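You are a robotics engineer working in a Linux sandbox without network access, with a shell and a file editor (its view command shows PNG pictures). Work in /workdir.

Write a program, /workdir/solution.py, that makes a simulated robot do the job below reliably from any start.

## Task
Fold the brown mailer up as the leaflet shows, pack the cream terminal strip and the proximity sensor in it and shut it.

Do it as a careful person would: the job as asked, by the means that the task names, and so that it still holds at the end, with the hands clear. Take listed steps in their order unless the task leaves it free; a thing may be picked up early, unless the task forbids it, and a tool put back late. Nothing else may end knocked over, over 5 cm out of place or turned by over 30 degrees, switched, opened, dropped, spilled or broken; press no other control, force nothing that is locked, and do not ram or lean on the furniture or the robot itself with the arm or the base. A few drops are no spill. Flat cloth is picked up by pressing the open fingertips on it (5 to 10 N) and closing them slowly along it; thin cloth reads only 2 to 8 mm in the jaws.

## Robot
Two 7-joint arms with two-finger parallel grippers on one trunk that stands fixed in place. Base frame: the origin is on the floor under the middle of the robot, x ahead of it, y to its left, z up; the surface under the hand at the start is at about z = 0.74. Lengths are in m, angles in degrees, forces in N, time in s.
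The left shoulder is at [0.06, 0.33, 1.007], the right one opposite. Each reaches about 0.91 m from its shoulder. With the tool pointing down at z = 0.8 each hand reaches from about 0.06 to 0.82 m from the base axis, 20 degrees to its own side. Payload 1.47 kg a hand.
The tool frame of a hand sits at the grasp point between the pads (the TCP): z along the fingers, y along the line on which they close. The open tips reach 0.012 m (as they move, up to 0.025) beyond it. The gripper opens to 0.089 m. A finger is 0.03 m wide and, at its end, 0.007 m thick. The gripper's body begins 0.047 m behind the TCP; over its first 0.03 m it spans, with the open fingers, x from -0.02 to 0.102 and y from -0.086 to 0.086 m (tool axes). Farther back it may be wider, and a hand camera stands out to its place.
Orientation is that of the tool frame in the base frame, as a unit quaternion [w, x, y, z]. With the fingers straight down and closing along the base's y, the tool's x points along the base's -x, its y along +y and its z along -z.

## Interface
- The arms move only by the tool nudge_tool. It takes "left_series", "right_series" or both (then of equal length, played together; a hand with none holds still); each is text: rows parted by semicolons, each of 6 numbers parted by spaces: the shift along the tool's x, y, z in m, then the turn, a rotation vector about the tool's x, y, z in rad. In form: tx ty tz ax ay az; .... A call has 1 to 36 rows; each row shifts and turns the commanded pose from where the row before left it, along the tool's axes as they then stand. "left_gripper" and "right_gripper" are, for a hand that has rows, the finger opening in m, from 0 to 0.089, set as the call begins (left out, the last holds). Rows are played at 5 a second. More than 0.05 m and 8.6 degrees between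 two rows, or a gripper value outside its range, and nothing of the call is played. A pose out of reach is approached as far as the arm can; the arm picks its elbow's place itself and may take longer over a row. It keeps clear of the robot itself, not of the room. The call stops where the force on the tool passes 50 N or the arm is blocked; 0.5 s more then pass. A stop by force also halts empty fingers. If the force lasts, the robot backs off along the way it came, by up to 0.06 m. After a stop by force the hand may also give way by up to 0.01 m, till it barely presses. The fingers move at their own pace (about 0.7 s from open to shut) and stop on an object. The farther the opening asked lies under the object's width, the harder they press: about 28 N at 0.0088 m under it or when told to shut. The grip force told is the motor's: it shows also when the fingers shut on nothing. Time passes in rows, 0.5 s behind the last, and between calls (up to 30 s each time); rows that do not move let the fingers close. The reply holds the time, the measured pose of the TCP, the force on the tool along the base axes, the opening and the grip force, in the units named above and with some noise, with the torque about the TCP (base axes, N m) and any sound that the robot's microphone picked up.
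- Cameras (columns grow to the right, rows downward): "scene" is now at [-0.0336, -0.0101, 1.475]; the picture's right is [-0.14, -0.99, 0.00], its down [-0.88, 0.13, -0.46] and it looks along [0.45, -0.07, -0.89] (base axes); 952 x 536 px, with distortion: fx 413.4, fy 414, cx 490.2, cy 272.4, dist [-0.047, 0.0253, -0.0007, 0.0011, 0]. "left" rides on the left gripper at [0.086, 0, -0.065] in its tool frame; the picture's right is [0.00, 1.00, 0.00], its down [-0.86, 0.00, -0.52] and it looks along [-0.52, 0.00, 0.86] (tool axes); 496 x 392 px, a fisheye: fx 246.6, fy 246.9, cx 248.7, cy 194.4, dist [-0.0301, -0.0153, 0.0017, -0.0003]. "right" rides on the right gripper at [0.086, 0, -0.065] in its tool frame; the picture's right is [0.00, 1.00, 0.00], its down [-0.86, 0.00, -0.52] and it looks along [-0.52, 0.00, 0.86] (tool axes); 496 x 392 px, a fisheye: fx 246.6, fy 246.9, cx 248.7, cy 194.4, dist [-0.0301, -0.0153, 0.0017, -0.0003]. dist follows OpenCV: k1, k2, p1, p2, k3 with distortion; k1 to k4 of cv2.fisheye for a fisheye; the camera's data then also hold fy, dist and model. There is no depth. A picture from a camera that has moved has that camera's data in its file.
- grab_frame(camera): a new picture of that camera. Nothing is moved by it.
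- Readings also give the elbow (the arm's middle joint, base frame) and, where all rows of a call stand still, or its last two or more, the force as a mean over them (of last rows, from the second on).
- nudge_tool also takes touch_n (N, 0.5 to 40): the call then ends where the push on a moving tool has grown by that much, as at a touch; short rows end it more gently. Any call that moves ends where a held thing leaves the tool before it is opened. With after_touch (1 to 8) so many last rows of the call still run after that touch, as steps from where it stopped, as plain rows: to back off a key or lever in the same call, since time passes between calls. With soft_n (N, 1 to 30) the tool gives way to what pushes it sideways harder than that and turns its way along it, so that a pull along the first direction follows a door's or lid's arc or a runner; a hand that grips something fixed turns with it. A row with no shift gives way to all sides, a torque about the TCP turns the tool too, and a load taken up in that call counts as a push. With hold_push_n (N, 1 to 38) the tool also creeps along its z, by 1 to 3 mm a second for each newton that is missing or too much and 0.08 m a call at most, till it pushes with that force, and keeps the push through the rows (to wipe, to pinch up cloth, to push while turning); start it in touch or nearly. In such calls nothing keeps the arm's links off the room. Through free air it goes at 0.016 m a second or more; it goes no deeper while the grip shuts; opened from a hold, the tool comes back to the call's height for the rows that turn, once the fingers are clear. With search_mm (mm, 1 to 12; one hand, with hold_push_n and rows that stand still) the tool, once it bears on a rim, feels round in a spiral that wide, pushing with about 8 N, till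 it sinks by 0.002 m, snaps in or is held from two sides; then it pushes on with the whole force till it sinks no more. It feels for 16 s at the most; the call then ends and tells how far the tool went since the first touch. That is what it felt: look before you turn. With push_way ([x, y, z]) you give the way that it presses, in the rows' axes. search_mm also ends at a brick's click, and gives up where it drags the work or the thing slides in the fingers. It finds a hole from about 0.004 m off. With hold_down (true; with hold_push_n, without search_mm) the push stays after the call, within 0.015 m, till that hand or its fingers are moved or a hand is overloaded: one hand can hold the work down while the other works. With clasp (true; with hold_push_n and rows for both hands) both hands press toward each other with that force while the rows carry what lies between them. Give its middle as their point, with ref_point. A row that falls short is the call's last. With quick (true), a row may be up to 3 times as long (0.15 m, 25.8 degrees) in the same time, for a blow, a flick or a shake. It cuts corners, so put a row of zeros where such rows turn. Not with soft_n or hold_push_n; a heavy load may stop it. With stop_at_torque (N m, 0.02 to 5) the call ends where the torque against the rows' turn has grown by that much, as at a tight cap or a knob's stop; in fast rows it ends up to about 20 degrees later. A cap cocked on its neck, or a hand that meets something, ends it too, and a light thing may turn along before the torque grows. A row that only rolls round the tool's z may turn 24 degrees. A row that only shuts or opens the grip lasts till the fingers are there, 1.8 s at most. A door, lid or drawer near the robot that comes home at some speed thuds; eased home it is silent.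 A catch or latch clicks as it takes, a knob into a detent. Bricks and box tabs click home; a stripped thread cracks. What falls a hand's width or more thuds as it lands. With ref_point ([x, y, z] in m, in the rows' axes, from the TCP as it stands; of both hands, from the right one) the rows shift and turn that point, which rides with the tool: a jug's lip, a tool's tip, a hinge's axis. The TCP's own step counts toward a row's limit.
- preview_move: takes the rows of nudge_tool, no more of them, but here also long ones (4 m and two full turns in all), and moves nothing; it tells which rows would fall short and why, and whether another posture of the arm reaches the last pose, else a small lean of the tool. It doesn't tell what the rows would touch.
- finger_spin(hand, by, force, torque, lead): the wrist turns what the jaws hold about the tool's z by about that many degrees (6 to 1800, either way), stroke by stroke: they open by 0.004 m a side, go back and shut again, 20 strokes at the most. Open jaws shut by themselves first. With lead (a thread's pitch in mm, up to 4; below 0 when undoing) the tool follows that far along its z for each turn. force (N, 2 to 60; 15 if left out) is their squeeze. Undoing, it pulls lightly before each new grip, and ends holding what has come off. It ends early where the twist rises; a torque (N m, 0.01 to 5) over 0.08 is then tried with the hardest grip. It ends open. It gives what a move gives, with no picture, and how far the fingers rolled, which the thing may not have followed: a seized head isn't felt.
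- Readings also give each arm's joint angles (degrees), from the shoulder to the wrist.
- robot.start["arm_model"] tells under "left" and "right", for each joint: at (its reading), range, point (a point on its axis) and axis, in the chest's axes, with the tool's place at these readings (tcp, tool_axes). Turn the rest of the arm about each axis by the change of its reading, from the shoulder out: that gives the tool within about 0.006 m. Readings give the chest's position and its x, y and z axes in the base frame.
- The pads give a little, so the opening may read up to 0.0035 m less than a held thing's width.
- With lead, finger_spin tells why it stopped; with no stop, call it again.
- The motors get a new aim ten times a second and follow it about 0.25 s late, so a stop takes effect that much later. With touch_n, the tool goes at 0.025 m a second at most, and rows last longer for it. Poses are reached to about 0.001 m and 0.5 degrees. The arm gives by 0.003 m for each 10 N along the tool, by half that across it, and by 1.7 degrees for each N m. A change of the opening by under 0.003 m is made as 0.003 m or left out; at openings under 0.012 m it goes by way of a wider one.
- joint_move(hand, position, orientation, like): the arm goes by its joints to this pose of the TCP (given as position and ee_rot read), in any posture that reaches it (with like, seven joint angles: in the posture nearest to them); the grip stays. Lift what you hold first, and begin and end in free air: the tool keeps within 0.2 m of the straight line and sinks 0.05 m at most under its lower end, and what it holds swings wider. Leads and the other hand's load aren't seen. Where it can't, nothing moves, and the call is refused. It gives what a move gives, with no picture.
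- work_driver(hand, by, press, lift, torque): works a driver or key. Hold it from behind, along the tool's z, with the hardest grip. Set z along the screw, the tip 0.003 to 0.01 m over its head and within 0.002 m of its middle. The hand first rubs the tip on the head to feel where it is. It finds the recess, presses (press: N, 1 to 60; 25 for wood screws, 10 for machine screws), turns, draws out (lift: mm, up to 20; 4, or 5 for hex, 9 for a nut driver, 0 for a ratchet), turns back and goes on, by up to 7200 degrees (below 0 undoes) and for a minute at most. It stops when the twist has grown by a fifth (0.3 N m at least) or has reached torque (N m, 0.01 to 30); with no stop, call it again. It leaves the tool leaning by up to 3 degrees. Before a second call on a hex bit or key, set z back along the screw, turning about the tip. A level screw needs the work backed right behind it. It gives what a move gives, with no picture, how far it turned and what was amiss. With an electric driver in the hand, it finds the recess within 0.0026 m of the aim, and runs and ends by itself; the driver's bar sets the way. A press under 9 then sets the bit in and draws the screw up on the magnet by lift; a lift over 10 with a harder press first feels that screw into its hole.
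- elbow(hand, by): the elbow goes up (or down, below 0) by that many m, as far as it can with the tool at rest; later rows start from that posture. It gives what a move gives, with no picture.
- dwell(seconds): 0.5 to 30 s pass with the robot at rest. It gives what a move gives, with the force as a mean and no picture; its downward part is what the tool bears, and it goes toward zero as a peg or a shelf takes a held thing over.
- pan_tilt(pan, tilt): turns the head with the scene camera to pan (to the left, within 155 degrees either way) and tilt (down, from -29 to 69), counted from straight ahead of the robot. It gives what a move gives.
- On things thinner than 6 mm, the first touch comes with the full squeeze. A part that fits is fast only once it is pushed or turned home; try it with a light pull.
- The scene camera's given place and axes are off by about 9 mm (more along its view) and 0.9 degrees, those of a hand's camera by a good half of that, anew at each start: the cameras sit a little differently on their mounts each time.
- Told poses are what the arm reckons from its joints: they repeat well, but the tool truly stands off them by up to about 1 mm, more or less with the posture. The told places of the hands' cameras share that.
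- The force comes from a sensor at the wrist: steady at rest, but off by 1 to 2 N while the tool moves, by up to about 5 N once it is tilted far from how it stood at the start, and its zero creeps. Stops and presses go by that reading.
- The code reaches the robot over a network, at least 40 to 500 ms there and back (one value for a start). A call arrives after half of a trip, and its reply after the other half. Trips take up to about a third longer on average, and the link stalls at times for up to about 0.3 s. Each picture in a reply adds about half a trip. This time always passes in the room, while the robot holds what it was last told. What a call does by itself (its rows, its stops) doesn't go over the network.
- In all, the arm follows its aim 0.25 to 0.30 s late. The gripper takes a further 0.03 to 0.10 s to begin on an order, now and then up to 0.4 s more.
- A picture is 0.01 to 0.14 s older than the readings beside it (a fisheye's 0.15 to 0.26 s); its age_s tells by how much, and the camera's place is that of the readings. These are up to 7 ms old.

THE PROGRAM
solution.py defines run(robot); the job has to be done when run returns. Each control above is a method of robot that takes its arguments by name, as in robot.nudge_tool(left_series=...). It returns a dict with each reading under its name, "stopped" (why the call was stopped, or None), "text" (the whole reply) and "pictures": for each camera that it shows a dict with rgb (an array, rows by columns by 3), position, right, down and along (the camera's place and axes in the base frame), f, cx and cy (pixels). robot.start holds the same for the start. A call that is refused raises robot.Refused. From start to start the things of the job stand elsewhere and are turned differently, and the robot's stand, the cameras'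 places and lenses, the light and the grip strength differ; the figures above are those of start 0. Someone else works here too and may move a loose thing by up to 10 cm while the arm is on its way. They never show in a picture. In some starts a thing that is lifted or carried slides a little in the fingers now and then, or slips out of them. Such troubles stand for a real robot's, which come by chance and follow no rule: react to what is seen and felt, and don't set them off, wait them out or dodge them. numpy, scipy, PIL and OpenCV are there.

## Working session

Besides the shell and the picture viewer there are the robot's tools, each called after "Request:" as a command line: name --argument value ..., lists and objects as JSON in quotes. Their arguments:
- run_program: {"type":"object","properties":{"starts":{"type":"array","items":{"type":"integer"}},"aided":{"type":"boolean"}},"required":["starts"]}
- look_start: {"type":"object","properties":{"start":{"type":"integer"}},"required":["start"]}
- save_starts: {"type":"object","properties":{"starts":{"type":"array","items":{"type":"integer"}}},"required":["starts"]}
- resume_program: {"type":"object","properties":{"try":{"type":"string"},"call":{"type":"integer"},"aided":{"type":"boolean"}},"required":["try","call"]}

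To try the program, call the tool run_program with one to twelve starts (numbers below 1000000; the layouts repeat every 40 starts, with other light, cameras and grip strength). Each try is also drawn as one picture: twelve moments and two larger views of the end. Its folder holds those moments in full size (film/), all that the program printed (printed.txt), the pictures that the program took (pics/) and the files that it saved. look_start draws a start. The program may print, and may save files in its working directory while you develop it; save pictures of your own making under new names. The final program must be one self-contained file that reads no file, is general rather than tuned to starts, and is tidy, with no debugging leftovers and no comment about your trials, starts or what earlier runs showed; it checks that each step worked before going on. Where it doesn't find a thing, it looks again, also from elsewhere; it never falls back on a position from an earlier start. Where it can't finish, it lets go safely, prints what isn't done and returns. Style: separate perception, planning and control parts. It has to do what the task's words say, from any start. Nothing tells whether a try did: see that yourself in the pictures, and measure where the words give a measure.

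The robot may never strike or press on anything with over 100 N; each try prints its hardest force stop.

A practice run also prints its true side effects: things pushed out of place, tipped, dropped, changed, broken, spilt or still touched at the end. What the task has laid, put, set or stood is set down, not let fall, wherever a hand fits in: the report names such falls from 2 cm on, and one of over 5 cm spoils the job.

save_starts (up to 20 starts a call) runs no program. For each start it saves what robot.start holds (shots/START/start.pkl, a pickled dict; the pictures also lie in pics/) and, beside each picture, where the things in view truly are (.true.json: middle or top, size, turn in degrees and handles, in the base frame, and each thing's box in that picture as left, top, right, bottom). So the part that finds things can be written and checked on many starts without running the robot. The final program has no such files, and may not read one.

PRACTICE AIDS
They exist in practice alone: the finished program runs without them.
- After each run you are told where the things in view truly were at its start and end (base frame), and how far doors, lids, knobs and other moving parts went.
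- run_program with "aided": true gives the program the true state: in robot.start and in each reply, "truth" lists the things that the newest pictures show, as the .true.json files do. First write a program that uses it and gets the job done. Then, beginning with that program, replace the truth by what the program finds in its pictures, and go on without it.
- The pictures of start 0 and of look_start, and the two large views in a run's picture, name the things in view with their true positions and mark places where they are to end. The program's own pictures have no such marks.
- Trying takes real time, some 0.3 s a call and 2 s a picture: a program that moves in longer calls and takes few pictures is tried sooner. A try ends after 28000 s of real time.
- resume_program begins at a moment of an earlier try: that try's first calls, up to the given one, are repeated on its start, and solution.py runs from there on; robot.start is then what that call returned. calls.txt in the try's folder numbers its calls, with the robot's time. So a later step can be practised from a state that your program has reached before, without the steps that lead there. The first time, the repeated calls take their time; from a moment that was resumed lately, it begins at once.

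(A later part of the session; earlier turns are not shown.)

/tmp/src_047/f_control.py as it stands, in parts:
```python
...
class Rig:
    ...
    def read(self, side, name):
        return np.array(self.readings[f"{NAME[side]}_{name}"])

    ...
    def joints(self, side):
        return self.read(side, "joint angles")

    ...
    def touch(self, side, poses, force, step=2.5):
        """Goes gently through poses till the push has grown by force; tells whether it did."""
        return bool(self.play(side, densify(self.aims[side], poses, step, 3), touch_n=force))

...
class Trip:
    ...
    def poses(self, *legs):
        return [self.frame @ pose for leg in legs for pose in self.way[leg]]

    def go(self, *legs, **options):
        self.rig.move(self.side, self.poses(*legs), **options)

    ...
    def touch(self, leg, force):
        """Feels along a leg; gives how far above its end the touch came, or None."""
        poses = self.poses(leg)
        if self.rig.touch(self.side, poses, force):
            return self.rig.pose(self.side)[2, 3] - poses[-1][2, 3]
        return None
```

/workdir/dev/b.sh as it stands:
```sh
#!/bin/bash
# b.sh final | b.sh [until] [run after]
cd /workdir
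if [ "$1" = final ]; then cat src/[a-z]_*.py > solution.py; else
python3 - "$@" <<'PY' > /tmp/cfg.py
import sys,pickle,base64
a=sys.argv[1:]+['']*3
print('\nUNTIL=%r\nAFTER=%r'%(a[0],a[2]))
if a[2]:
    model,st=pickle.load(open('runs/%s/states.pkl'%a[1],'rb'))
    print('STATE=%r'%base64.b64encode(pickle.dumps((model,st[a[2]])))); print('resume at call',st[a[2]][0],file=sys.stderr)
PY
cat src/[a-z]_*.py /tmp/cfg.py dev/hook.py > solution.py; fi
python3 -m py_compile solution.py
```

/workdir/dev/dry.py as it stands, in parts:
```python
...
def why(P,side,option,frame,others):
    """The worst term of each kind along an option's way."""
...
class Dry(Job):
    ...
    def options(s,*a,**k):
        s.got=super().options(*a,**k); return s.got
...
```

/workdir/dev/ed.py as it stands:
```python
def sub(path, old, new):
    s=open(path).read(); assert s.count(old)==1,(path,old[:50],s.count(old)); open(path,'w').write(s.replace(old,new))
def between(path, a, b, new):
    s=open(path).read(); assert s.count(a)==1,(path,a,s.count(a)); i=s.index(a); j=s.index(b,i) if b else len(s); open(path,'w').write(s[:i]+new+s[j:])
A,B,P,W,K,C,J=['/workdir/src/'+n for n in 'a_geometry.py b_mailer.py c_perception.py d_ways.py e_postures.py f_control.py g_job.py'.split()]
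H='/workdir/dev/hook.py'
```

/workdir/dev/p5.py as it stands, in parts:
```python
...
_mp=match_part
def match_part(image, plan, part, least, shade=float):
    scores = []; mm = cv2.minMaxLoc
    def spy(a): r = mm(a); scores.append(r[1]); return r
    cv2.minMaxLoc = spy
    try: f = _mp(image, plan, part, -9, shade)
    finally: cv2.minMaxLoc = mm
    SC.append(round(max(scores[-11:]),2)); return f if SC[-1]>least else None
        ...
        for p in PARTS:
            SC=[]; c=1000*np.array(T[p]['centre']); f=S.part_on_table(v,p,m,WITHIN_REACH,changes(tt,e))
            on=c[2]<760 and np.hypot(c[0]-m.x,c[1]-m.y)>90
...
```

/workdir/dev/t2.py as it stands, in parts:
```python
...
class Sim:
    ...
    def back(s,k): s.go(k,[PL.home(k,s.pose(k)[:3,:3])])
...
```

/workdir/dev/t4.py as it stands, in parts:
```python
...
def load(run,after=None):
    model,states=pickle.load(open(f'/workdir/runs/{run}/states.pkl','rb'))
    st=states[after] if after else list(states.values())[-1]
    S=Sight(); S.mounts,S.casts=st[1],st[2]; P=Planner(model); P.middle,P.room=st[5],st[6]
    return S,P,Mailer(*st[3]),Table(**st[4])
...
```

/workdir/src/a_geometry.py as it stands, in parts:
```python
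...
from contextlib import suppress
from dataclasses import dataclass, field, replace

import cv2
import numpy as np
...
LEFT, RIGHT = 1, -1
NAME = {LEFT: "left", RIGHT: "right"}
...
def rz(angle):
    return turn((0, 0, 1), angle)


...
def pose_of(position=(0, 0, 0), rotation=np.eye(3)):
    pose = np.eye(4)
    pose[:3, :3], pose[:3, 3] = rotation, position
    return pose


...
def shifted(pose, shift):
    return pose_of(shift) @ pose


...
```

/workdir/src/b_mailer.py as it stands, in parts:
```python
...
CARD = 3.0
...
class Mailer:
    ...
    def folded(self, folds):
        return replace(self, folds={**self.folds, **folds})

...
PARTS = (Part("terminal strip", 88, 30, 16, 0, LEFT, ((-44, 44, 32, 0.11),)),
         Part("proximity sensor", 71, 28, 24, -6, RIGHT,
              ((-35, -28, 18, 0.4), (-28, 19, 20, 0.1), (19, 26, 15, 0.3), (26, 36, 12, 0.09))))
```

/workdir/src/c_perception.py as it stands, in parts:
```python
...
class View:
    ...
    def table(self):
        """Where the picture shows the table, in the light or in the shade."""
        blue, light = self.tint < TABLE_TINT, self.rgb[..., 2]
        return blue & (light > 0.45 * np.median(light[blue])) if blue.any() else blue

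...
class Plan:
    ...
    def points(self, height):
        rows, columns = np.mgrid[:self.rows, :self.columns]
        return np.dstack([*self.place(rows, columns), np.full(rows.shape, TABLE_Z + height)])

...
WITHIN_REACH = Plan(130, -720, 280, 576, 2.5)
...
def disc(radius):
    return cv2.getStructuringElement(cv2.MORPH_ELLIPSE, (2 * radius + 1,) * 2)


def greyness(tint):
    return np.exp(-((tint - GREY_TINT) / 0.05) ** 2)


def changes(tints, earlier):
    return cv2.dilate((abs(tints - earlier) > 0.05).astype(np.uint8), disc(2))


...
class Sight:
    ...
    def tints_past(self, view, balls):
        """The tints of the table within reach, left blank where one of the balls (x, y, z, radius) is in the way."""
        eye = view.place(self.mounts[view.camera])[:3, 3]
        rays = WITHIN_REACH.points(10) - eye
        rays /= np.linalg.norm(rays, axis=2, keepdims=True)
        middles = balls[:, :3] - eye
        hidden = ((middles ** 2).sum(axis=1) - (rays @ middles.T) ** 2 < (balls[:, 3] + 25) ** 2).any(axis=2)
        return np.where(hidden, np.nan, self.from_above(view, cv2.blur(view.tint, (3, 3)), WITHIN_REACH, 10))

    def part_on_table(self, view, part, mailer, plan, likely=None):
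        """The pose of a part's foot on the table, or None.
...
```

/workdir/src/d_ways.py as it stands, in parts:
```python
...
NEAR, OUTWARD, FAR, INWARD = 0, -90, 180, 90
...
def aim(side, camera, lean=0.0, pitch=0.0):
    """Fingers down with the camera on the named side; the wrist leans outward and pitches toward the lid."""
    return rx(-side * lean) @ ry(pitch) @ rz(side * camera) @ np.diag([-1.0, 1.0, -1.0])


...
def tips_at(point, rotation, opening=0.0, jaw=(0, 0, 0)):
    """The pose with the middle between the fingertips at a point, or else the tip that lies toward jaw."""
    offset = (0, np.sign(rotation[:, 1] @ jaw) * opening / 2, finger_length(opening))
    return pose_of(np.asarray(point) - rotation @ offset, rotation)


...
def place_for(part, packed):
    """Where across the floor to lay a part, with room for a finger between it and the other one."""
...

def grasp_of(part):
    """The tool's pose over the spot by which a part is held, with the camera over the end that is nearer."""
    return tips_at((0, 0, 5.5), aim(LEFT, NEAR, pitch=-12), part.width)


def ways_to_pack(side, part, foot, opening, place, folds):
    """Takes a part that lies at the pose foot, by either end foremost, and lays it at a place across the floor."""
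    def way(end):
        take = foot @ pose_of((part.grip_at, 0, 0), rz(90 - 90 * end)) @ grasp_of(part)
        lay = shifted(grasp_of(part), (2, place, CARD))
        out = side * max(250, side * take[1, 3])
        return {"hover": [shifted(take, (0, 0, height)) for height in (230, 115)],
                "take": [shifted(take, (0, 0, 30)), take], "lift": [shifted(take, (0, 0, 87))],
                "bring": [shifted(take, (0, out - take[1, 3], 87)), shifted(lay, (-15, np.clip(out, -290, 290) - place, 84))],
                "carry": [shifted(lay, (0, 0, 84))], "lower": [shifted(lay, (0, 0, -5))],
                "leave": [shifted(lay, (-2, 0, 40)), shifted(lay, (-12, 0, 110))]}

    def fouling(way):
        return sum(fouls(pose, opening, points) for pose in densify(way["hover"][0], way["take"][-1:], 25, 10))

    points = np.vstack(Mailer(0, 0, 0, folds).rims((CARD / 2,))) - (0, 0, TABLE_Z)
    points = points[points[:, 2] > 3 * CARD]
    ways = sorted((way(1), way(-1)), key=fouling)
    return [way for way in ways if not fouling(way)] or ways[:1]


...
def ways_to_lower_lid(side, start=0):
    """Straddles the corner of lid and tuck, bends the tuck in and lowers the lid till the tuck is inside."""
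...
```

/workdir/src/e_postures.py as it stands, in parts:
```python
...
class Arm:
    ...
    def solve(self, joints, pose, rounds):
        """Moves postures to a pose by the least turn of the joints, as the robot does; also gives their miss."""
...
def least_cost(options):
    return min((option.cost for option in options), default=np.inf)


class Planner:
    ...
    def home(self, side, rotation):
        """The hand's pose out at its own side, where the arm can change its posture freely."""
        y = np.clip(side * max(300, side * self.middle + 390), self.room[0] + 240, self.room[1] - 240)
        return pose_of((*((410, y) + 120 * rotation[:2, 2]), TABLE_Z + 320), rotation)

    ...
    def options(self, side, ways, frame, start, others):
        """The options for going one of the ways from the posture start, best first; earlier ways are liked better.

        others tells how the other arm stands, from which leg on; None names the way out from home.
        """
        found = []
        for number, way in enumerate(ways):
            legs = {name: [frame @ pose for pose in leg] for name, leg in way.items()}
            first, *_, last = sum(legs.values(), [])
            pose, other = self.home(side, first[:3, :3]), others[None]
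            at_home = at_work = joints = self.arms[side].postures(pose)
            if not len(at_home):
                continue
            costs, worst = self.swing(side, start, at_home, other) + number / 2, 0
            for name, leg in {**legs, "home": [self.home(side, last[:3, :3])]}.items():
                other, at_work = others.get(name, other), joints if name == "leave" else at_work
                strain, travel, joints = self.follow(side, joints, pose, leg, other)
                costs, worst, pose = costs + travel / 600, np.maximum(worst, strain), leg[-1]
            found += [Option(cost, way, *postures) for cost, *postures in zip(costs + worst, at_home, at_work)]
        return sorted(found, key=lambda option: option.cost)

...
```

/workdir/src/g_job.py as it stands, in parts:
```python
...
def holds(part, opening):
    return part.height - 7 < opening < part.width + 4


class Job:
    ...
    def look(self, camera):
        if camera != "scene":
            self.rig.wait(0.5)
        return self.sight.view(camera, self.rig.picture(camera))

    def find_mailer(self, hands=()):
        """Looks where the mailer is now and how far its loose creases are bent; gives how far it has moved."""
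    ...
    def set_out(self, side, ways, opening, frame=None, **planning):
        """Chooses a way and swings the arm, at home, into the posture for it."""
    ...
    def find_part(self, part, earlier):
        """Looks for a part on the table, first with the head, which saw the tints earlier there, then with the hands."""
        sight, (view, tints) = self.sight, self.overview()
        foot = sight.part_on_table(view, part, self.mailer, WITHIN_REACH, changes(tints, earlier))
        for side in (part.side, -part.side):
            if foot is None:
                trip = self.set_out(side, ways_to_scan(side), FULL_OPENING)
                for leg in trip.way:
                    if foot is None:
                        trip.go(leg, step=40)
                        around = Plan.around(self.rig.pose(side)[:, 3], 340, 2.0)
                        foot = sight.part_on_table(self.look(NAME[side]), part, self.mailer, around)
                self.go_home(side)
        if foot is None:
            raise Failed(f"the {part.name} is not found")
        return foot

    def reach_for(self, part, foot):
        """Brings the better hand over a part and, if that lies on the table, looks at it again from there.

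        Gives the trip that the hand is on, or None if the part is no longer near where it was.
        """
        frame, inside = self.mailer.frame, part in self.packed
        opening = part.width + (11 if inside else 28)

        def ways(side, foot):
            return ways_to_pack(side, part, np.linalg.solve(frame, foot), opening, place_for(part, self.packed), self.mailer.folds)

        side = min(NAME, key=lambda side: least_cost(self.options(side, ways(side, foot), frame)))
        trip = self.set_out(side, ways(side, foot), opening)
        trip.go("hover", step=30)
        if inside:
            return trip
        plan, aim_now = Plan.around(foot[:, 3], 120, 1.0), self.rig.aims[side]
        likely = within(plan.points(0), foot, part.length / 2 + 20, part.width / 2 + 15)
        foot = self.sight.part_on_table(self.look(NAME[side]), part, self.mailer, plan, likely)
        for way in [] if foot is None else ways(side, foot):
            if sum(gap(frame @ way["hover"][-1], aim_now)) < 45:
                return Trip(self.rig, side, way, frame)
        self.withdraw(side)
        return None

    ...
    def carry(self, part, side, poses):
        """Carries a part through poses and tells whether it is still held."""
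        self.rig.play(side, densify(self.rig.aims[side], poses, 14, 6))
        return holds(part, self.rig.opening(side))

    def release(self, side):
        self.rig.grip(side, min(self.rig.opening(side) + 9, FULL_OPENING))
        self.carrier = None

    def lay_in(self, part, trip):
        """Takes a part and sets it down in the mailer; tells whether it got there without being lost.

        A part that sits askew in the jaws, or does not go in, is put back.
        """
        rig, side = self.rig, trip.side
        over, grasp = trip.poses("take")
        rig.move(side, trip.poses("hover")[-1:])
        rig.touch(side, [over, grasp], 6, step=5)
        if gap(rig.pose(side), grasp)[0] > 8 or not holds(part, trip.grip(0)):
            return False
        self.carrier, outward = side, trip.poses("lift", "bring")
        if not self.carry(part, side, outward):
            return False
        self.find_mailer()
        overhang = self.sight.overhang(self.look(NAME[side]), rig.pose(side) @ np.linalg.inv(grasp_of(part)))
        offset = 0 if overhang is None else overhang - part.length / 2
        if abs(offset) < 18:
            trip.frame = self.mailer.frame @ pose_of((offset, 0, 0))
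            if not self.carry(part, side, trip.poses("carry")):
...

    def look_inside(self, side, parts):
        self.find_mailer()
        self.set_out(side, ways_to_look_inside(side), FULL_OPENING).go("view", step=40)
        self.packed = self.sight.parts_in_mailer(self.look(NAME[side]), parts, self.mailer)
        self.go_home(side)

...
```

```bash
cd /workdir; python3 - <<'E'
exec(open('/workdir/dev/ed.py').read())
between(P,'def changes(tints','def match_part','''def newly_grey(tints, earlier):
    """Where something grey has come to lie on the bare table, or on something of a warm colour."""
    return cv2.dilate(((greyness(tints) > 0.6) & (greyness(earlier) < 0.1)).astype(np.uint8), disc(2))


''')
sub(J,'''        foot = sight.part_on_table(view, part, self.mailer, WITHIN_REACH, changes(tints, earlier))
''','''        likely = newly_grey(tints, earlier) * (WITHIN_REACH.points(0)[..., 0] > self.table.edge)
        foot = sight.part_on_table(view, part, self.mailer, WITHIN_REACH, likely)
''')
s=open('dev/p5.py').read().replace("changes(tt,e)","newly_grey(tt,e)*(WITHIN_REACH.points(0)[..., 0] > load(d['run'])[3].edge)")
open('dev/p5.py','w').write(s)
E
dev/b.sh; python3 dev/p5.py; cat dev/dry.py | head -70; cat dev/sweep.py
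```

```text
047_start13 254 terminal strip off [0.69, 0.36] None 
047_start13 270 terminal strip off [0.65, 0.39] None 
047_start13 271 terminal strip off [0.65, 0.39] None 
047_start13 289 terminal strip off [0.63, 0.39] None 
047_start13 289 proximity sensor off [0.63, 0.57] 911.0 [200. 505.]
047_start13 305 terminal strip off [0.62, 0.39] None 
047_start13 305 proximity sensor off [0.49, 0.57] 661.0 [200. 505.]
047_start20 285 terminal strip off [0.63, 0.55] 521.0 [ 350.  -532.5]
047_start20 286 terminal strip off [0.63, 0.54] 521.0 [ 350.  -532.5]
047_start25 248 terminal strip off [0.64, 0.75] 280.0 [290. 535.]
047_start25 264 terminal strip off [0.63, 0.63] 551.0 [292.5 565. ]
047_start25 265 terminal strip off [0.63, 0.63] 551.0 [292.5 565. ]
047_start25 283 terminal strip off [0.57, 0.63] 551.0 [292.5 565. ]
047_start25 283 proximity sensor off [0.6, 0.49] None 
047_start25 299 terminal strip off [0.56, 0.63] 550.0 [292.5 565. ]
047_start25 299 proximity sensor off [0.52, 0.49] None 
047_start6 295 terminal strip off [0.72, 0.53] 510.0 [ 425. -475.]
047_start6 295 proximity sensor on [0.49, 0.79] 5.0 [ 425.  -472.5]
047_start6 296 terminal strip off [0.72, 0.53] 510.0 [ 425. -475.]
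047_start6 296 proximity sensor on [0.5, 0.8] 5.0 [ 425.  -472.5]
[0.84, 0.84, 0.84, 0.84, 0.84, 0.86, 0.86, 0.86]
"""Kinematic dry run of the job's planning on a fake robot."""
import pickle,json,glob,time,sys,copy
exec(''.join(open(f).read() for f in sorted(glob.glob('/workdir/src/[a-z]_*.py'))))
np.set_printoptions(suppress=True,precision=1,linewidth=200)
def truth(n):
    T={}
    for f in glob.glob(f'/workdir/shots/{n}/pics/*.true.json'):
        d=json.load(open(f))
        for t in (d if isinstance(d,list) else d.get('things',d)): T[t['name']]=t
    return T
class Fake:
    class Refused(Exception): pass
    def __init__(s,n):
        s.start=pickle.load(open(f'/workdir/shots/{n}/start.pkl','rb')); s.arms={k:Arm(s.start,k) for k in NAME}
        s.q={k:np.array(s.start[NAME[k]+'_joint angles']) for k in NAME}; s.miss=0; s.start.update(s.reply())
    def pose(s,k):
        p,R,_,_=s.arms[k].chain(s.q[k][None]); return pose_of(p[0],R[0])
    def reply(s,stopped=None):
        r={'stopped':stopped,'text':'heard: click'}
        for k,n in NAME.items():
            P=s.pose(k); x,y,z,w=Rotation.from_matrix(P[:3,:3]).as_quat()
            r.update({n+'_position':P[:3,3]/1000,n+'_ee_rot':[w,x,y,z],n+'_opening':.003,n+'_wrist_force':np.random.randn(3),n+'_joint angles':s.q[k].copy()})
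        return r
    def nudge_tool(s,touch_n=None,**a):
        for k,n in NAME.items():
            if n+'_series' in a:
                P=s.pose(k); rows=a[n+'_series'].split(';')
                for row in rows[:max(1,len(rows)-2)] if touch_n else rows:
                    v=np.array(row.split(),float); P=P@pose_of(1000*v[:3],Rotation.from_rotvec(v[3:]).as_matrix())
                    q,miss=s.arms[k].solve(s.q[k][None],P,5); s.q[k]=q[0]; s.watch(k,miss[0])
        return s.reply('touch' if touch_n and touch_n!=8 else None)
    def watch(s,k,miss):
        if not hasattr(s,'P'): return
        w=s.P.wants(k,s.q[k][None],s.q[-k])[0]
        for t,v in (('other',45-12*w[1]),('body',50-25*w[0]),('limit',20-8*w[4]),('miss',-miss)):
            if v<s.worst.get(t,(1e9,))[0]: s.worst[t]=(v,s.tag)
    def joint_move(s,hand,position,orientation,like):
        s.q[LEFT if hand=='left' else RIGHT]=np.array(like); return s.reply()
    def preview_move(s,**a): return {'text':'','stopped':None}
    def dwell(s,**a): return s.reply()
    pan_tilt=dwell
holds_card=lambda *a: True
holds=lambda *a: True
TERMS='body other room height limit elbow wrist'.split()
def why(P,side,option,frame,others):
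    """The worst term of each kind along an option's way."""
    arm=P.arms[side]; q=option.at_home[None]; other=others[None]; p0,R0,_,_=arm.chain(q); pose=pose_of(p0[0],R0[0]); out={}
    for name,leg in option.way.items():
        other=others.get(name,other)
        for p in densify(pose,[frame@x for x in leg],40,10):
            q,miss=arm.solve(q,p,3); w=np.r_[P.wants(side,q,other)[0],np.sqrt(2*miss[0])]
            for t,v in zip(TERMS+['miss'],w):
                if v>out.get(t,(0.8,))[0]: out[t]=(v,name)
        pose=frame@leg[-1]
    return ' '.join('%s %.0f@%s'%(t,v*v,n) for t,(v,n) in out.items())
class Dry(Job):
    def __init__(s,n,place=None):
        s.fake=Fake(n); super().__init__(s.fake); s.T=truth(n); s.log=[]
        m=s.T['brown mailer']; s.mailer=Mailer(1000*m['centre'][0],1000*m['centre'][1],(m['yaw']+180)%180-90)
        if place: s.mailer=Mailer(*place,{'front':85,'back':40})
        s.planner.middle=s.mailer.y; s.planner.room=(-668,756); s.table=Table(s.mailer.x-150,s.planner.room,np.zeros((0,2)),np.zeros((0,2)))
        for k in NAME: s.go_home(k)
        s.fake.P=s.planner; s.fake.worst={}; s.fake.tag=''
    def find_mailer(s,*a,**k): return 0
    def look(s,*a): return None
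    def fold_ear(s,*a): super().fold_ear(*a); return True
    def options(s,*a,**k):
        s.got=super().options(*a,**k); return s.got
    def set_out(s,side,ways,opening,frame=None,**k):
        f=sys._getframe(1)
exec(open('/workdir/dev/dry.py').read())
def rest(j):
    j.raise_back_wall(); j.fold_sides(); j.fold_flaps(); j.shut()
if sys.argv[1]=='0':
  for x in (410,445,520):
    for y in (0,-90,-170):
      for yaw in (-6,0) if y<0 else (6,):
        j=Dry(6,(x,y,yaw)); j.rig.opening=lambda side: 7.0
        rest(j); j.show((x,y,yaw),8)
else:
  for n in range(13,40):
    j=Dry(n); m=j.mailer; j.raise_front_wall(); j.show((n,round(m.x),round(m.y),m.yaw),8)
```

```bash
cd /workdir; sed -i 's/(balls\[:, 3\] + 25)/(balls[:, 3] + 45)/' src/c_perception.py; python3 dev/p5.py | head -12; cat > dev/k1.py <<'E'
exec(open('/workdir/dev/dry.py').read())
rng=np.random.default_rng(int(sys.argv[1])); bad=0; N=60; costs=[]
for i in range(N):
    place=(rng.uniform(410,500),rng.uniform(-100,30),rng.choice([-6,0,6]))
    j=Dry(6,place); j.mailer=j.mailer.folded({'front':89,'back':90,**{f'{n} {k}':v for n in('left','right') for k,v in(('outer',90),('top',85),('inner',94),('front ear',90),('back ear',90))}})
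    part=PARTS[i%2]
    while True:
        foot=pose_of((rng.uniform(290,690),part.side*rng.uniform(100,540),740),rz(rng.uniform(-180,180))); l=np.linalg.solve(j.mailer.frame,foot)
        if abs(l[1,3])>170: break
    res={}
    for side in NAME:
        ways=ways_to_pack(side,part,l,58,23*part.side,j.mailer.folds); o=j.options(side,ways,j.mailer.frame); res[side]=(least_cost(o),len(ways),o)
    side=min(res,key=lambda s:res[s][0]); costs.append(res[side][0])
    if res[side][0]>6:
        o=res[side][2][0]; print(np.round(place),foot[:2,3].round(),round(np.degrees(np.arctan2(foot[1,0],foot[0,0]))),'local',l[:2,3].round(),'cost %.0f'%res[side][0],'ways',res[side][1],side,why(j.planner,side,o,j.mailer.frame,{None:j.rig.joints(-side)}))
print(np.percentile(costs,(50,80,90,100)))
for side in NAME:
  for f in (ways_to_look_inside,ways_to_look_at_lid,ways_to_press_lid,lambda s:ways_to_lower_lid(s,50)): print('%.1f'%least_cost(j.options(side,f(side),j.mailer.frame)),end=' ')
E
(python3 dev/k1.py 0 > /tmp/k0 & python3 dev/k1.py 1 > /tmp/k1; wait); cat /tmp/k0 /tmp/k1
```

```text
047_start13 270 terminal strip off [0.65, 0.39] None 
047_start13 271 terminal strip off [0.65, 0.39] None 
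047_start13 289 terminal strip off [0.63, 0.39] None 
047_start13 289 proximity sensor off [0.63, 0.57] 911.0 [200. 505.]
047_start13 305 terminal strip off [0.62, 0.39] None 
047_start13 305 proximity sensor off [0.49, 0.57] 661.0 [200. 505.]
047_start20 285 terminal strip off [0.63, 0.55] 521.0 [ 350.  -532.5]
047_start20 286 terminal strip off [0.63, 0.54] 521.0 [ 350.  -532.5]
047_start25 248 terminal strip off [0.64, 0.75] 280.0 [290. 535.]
047_start25 264 terminal strip off [0.63, 0.69] 555.0 [397.5 590. ]
047_start25 265 terminal strip off [0.63, 0.71] 557.0 [397.5 592.5]
047_start25 283 terminal strip off [0.57, 0.71] 557.0 [397.5 592.5]
[454.  17.   6.] [568. 244.] -117 local [138. 214.] cost 44 ways 1 1 body 13@leave limit 6@carry miss 25@lower
[ 1.4  2.2  2.7 44.3]
[484. -47.  -6.] [ 505. -245.] 104 local [  41. -195.] cost 13 ways 1 -1 body 8@leave limit 5@leave
[437. -41.   6.] [451. 190.] -86 local [ 38. 228.] cost 126 ways 1 -1 other 14@hover elbow 2@hover miss 118@bring limit 6@bring
[478. -64.  -6.] [ 484. -532.] 166 local [  55. -465.] cost 7 ways 2 -1 limit 6@bring
[475. -53.   0.] [ 469. -262.] -140 local [  -6. -209.] cost 9 ways 1 -1 body 5@leave limit 4@leave
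[422. -94.   0.] [ 470. -521.] 163 local [  48. -427.] cost 7 ways 2 -1 body 3@lower limit 4@leave
[  1.4   1.9   4.4 126.4]Traceback (most recent call last):
  File "/workdir/dev/k1.py", line 18, in <module>
    for f in (ways_to_look_inside,ways_to_look_at_lid,ways_to_press_lid,lambda s:ways_to_lower_lid(s,50)): print('%.1f'%least_cost(j.options(side,f(side),j.mailer.frame)),end=' ')
                                                                                                                                   ~~~~~~~~~^^^^^^^^^^^^^^^^^^^^^^^^^^^^^
  File "<string>", line 68, in options
  File "<string>", line 1252, in options
  File "<string>", line 1036, in options
ValueError: not enough values to unpack (expected at least 2, got 1)
Traceback (most recent call last):
  File "/workdir/dev/k1.py", line 18, in <module>
    for f in (ways_to_look_inside,ways_to_look_at_lid,ways_to_press_lid,lambda s:ways_to_lower_lid(s,50)): print('%.1f'%least_cost(j.options(side,f(side),j.mailer.frame)),end=' ')
                                                                                                                                   ~~~~~~~~~^^^^^^^^^^^^^^^^^^^^^^^^^^^^^
  File "<string>", line 68, in options
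  File "<string>", line 1252, in options
  File "<string>", line 1036, in options
ValueError: not enough values to unpack (expected at least 2, got 1)
```

```bash
cd /workdir; python3 - <<'E'
exec(open('/workdir/dev/ed.py').read())
sub(K,'''            first, *_, last = sum(legs.values(), [])
            pose, other = self.home(side, first[:3, :3]), others[None]''','''            poses = sum(legs.values(), [])
            pose, other = self.home(side, poses[0][:3, :3]), others[None]''')
sub(K,'self.home(side, last[:3, :3])','self.home(side, poses[-1][:3, :3])')
between(W,'def grasp_of(part):','    def fouling(way):','''def grasp_of(part):
    """The tool's pose over the spot by which a part is held; the part lies along x, with the camera toward -x."""
    return tips_at((0, 0, 5.5), aim(LEFT, NEAR, pitch=-12), part.width)


def ways_to_pack(side, part, foot, opening, place, folds):
    """Takes a part that lies at the pose foot, by either end, and lays it at a place across the floor.

    With no place given, it is only laid beside the mailer, the other way round, to be taken anew.
    """
    def way(end):
        take = foot @ pose_of((part.grip_at, 0, 0), rz(90 - 90 * end)) @ grasp_of(part)
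        aside = pose_of((-15, side * 195, 0), rz(180 * (place is None))) @ grasp_of(part)
        out = side * max(250, side * take[1, 3])
        legs = {"hover": [shifted(take, (0, 0, height)) for height in (230, 115)],
                "take": [shifted(take, (0, 0, 30)), take], "lift": [shifted(take, (0, 0, 87))],
                "bring": [shifted(take, (0, out - take[1, 3], 87)), shifted(aside, (0, side * 55, 87))],
                "put aside": [shifted(aside, (0, 0, height)) for height in (87, -5)]}
        if place is None:
            return legs
        lay = shifted(grasp_of(part), (2, place, CARD))
        return {**legs, "carry": [shifted(lay, (0, 0, 84))], "lower": [shifted(lay, (0, 0, -5))],
                "leave": [shifted(lay, (-2, 0, 40)), shifted(lay, (-12, 0, 110))]}

''')
between(J,'    def reach_for(self','        trip.go("hover", step=30)','''    def reach_for(self, part, foot):
        """Brings the better hand over a part and, if that lies on the table, looks at it again from there.

        Gives the trip that the hand is on, or None if the part is no longer near where it was.
        """
        frame, inside = self.mailer.frame, part in self.packed
        opening = part.width + (11 if inside else 28)

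        def ways(side, place, foot):
            return ways_to_pack(side, part, np.linalg.solve(frame, foot), opening, place, self.mailer.folds)

        def cost(side, place):
            return least_cost(self.options(side, ways(side, place, foot), frame)) + 8 * (place is None)

        side, place = min(product(NAME, (place_for(part, self.packed), None)), key=lambda choice: cost(*choice))
        trip = self.set_out(side, ways(side, place, foot), opening)
''')
sub(J,'else ways(side, foot):','else ways(side, place, foot):')
between(J,'        self.carrier, outward = side','    def look_inside','''        self.carrier = side
        if not self.carry(part, side, trip.poses("lift", "bring")):
            return False
        self.find_mailer()
        overhang = self.sight.overhang(self.look(NAME[side]), rig.pose(side) @ np.linalg.inv(grasp_of(part)))
        offset = 0 if overhang is None else overhang - part.length / 2
        trip.frame = self.mailer.frame
        if "carry" in trip.way and abs(offset) < 18:
            trip.frame = self.mailer.frame @ pose_of((offset, 0, 0))
            if not self.carry(part, side, trip.poses("carry")):
                return False
            height = trip.touch("lower", 3)
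            if not holds(part, rig.opening(side)):
                return False
            if height is None or height < 35:
                self.release(side)
                trip.go("leave", step=12)
                return True
            self.carry(part, side, trip.poses("carry"))
        if self.carry(part, side, trip.poses("put aside")[:1]):
            trip.touch("put aside", 3)
        return False

''')
sub(J,'or does not go in, is put back.','or does not go in, is put aside.')
sub(A,'from dataclasses import dataclass, field, replace\n','from dataclasses import dataclass, field, replace\nfrom itertools import product\n')
s=open('dev/k1.py').read()
s=s.replace("""    for side in NAME:
        ways=ways_to_pack(side,part,l,58,23*part.side,j.mailer.folds); o=j.options(side,ways,j.mailer.frame); res[side]=(least_cost(o),len(ways),o)""","""    for side,pl in product(NAME,(23*part.side,None)):
        ways=ways_to_pack(side,part,l,58,pl,j.mailer.folds); o=j.options(side,ways,j.mailer.frame); res[side,pl]=(least_cost(o)+8*(pl is None),len(ways),o)""").replace("why(j.planner,side,o,j.mailer.frame,{None:j.rig.joints(-side)})","why(j.planner,side[0],o,j.mailer.frame,{None:j.rig.joints(-side[0])})")
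open('dev/k1.py','w').write(s)
E
dev/b.sh; (python3 dev/k1.py 0 > /tmp/k0 & python3 dev/k1.py 1 > /tmp/k1; wait); cat /tmp/k0 /tmp/k1
```

```text
[454.  17.   6.] [568. 244.] -117 local [138. 214.] cost 9 ways 1 (1, None) 
[1.9 2.6 3.  8.7]
0.5 0.4 0.7 3.7 0.6 0.4 0.8 1.7 [484. -47.  -6.] [ 505. -245.] 104 local [  41. -195.] cost 9 ways 1 (-1, None) 
[437. -41.   6.] [451. 190.] -86 local [ 38. 228.] cost 9 ways 1 (1, None) 
[478. -64.  -6.] [ 484. -532.] 166 local [  55. -465.] cost 7 ways 2 (-1, -23) limit 6@lift wrist 1@put aside
[475. -53.   0.] [ 469. -262.] -140 local [  -6. -209.] cost 9 ways 1 (-1, -23) body 4@leave limit 4@leave
[422. -94.   0.] [ 470. -521.] 163 local [  48. -427.] cost 8 ways 2 (-1, -23) limit 6@leave
[1.6 2.5 4.5 8.8]
0.6 0.4 0.8 1.8 0.5 0.4 0.7 3.0 
```

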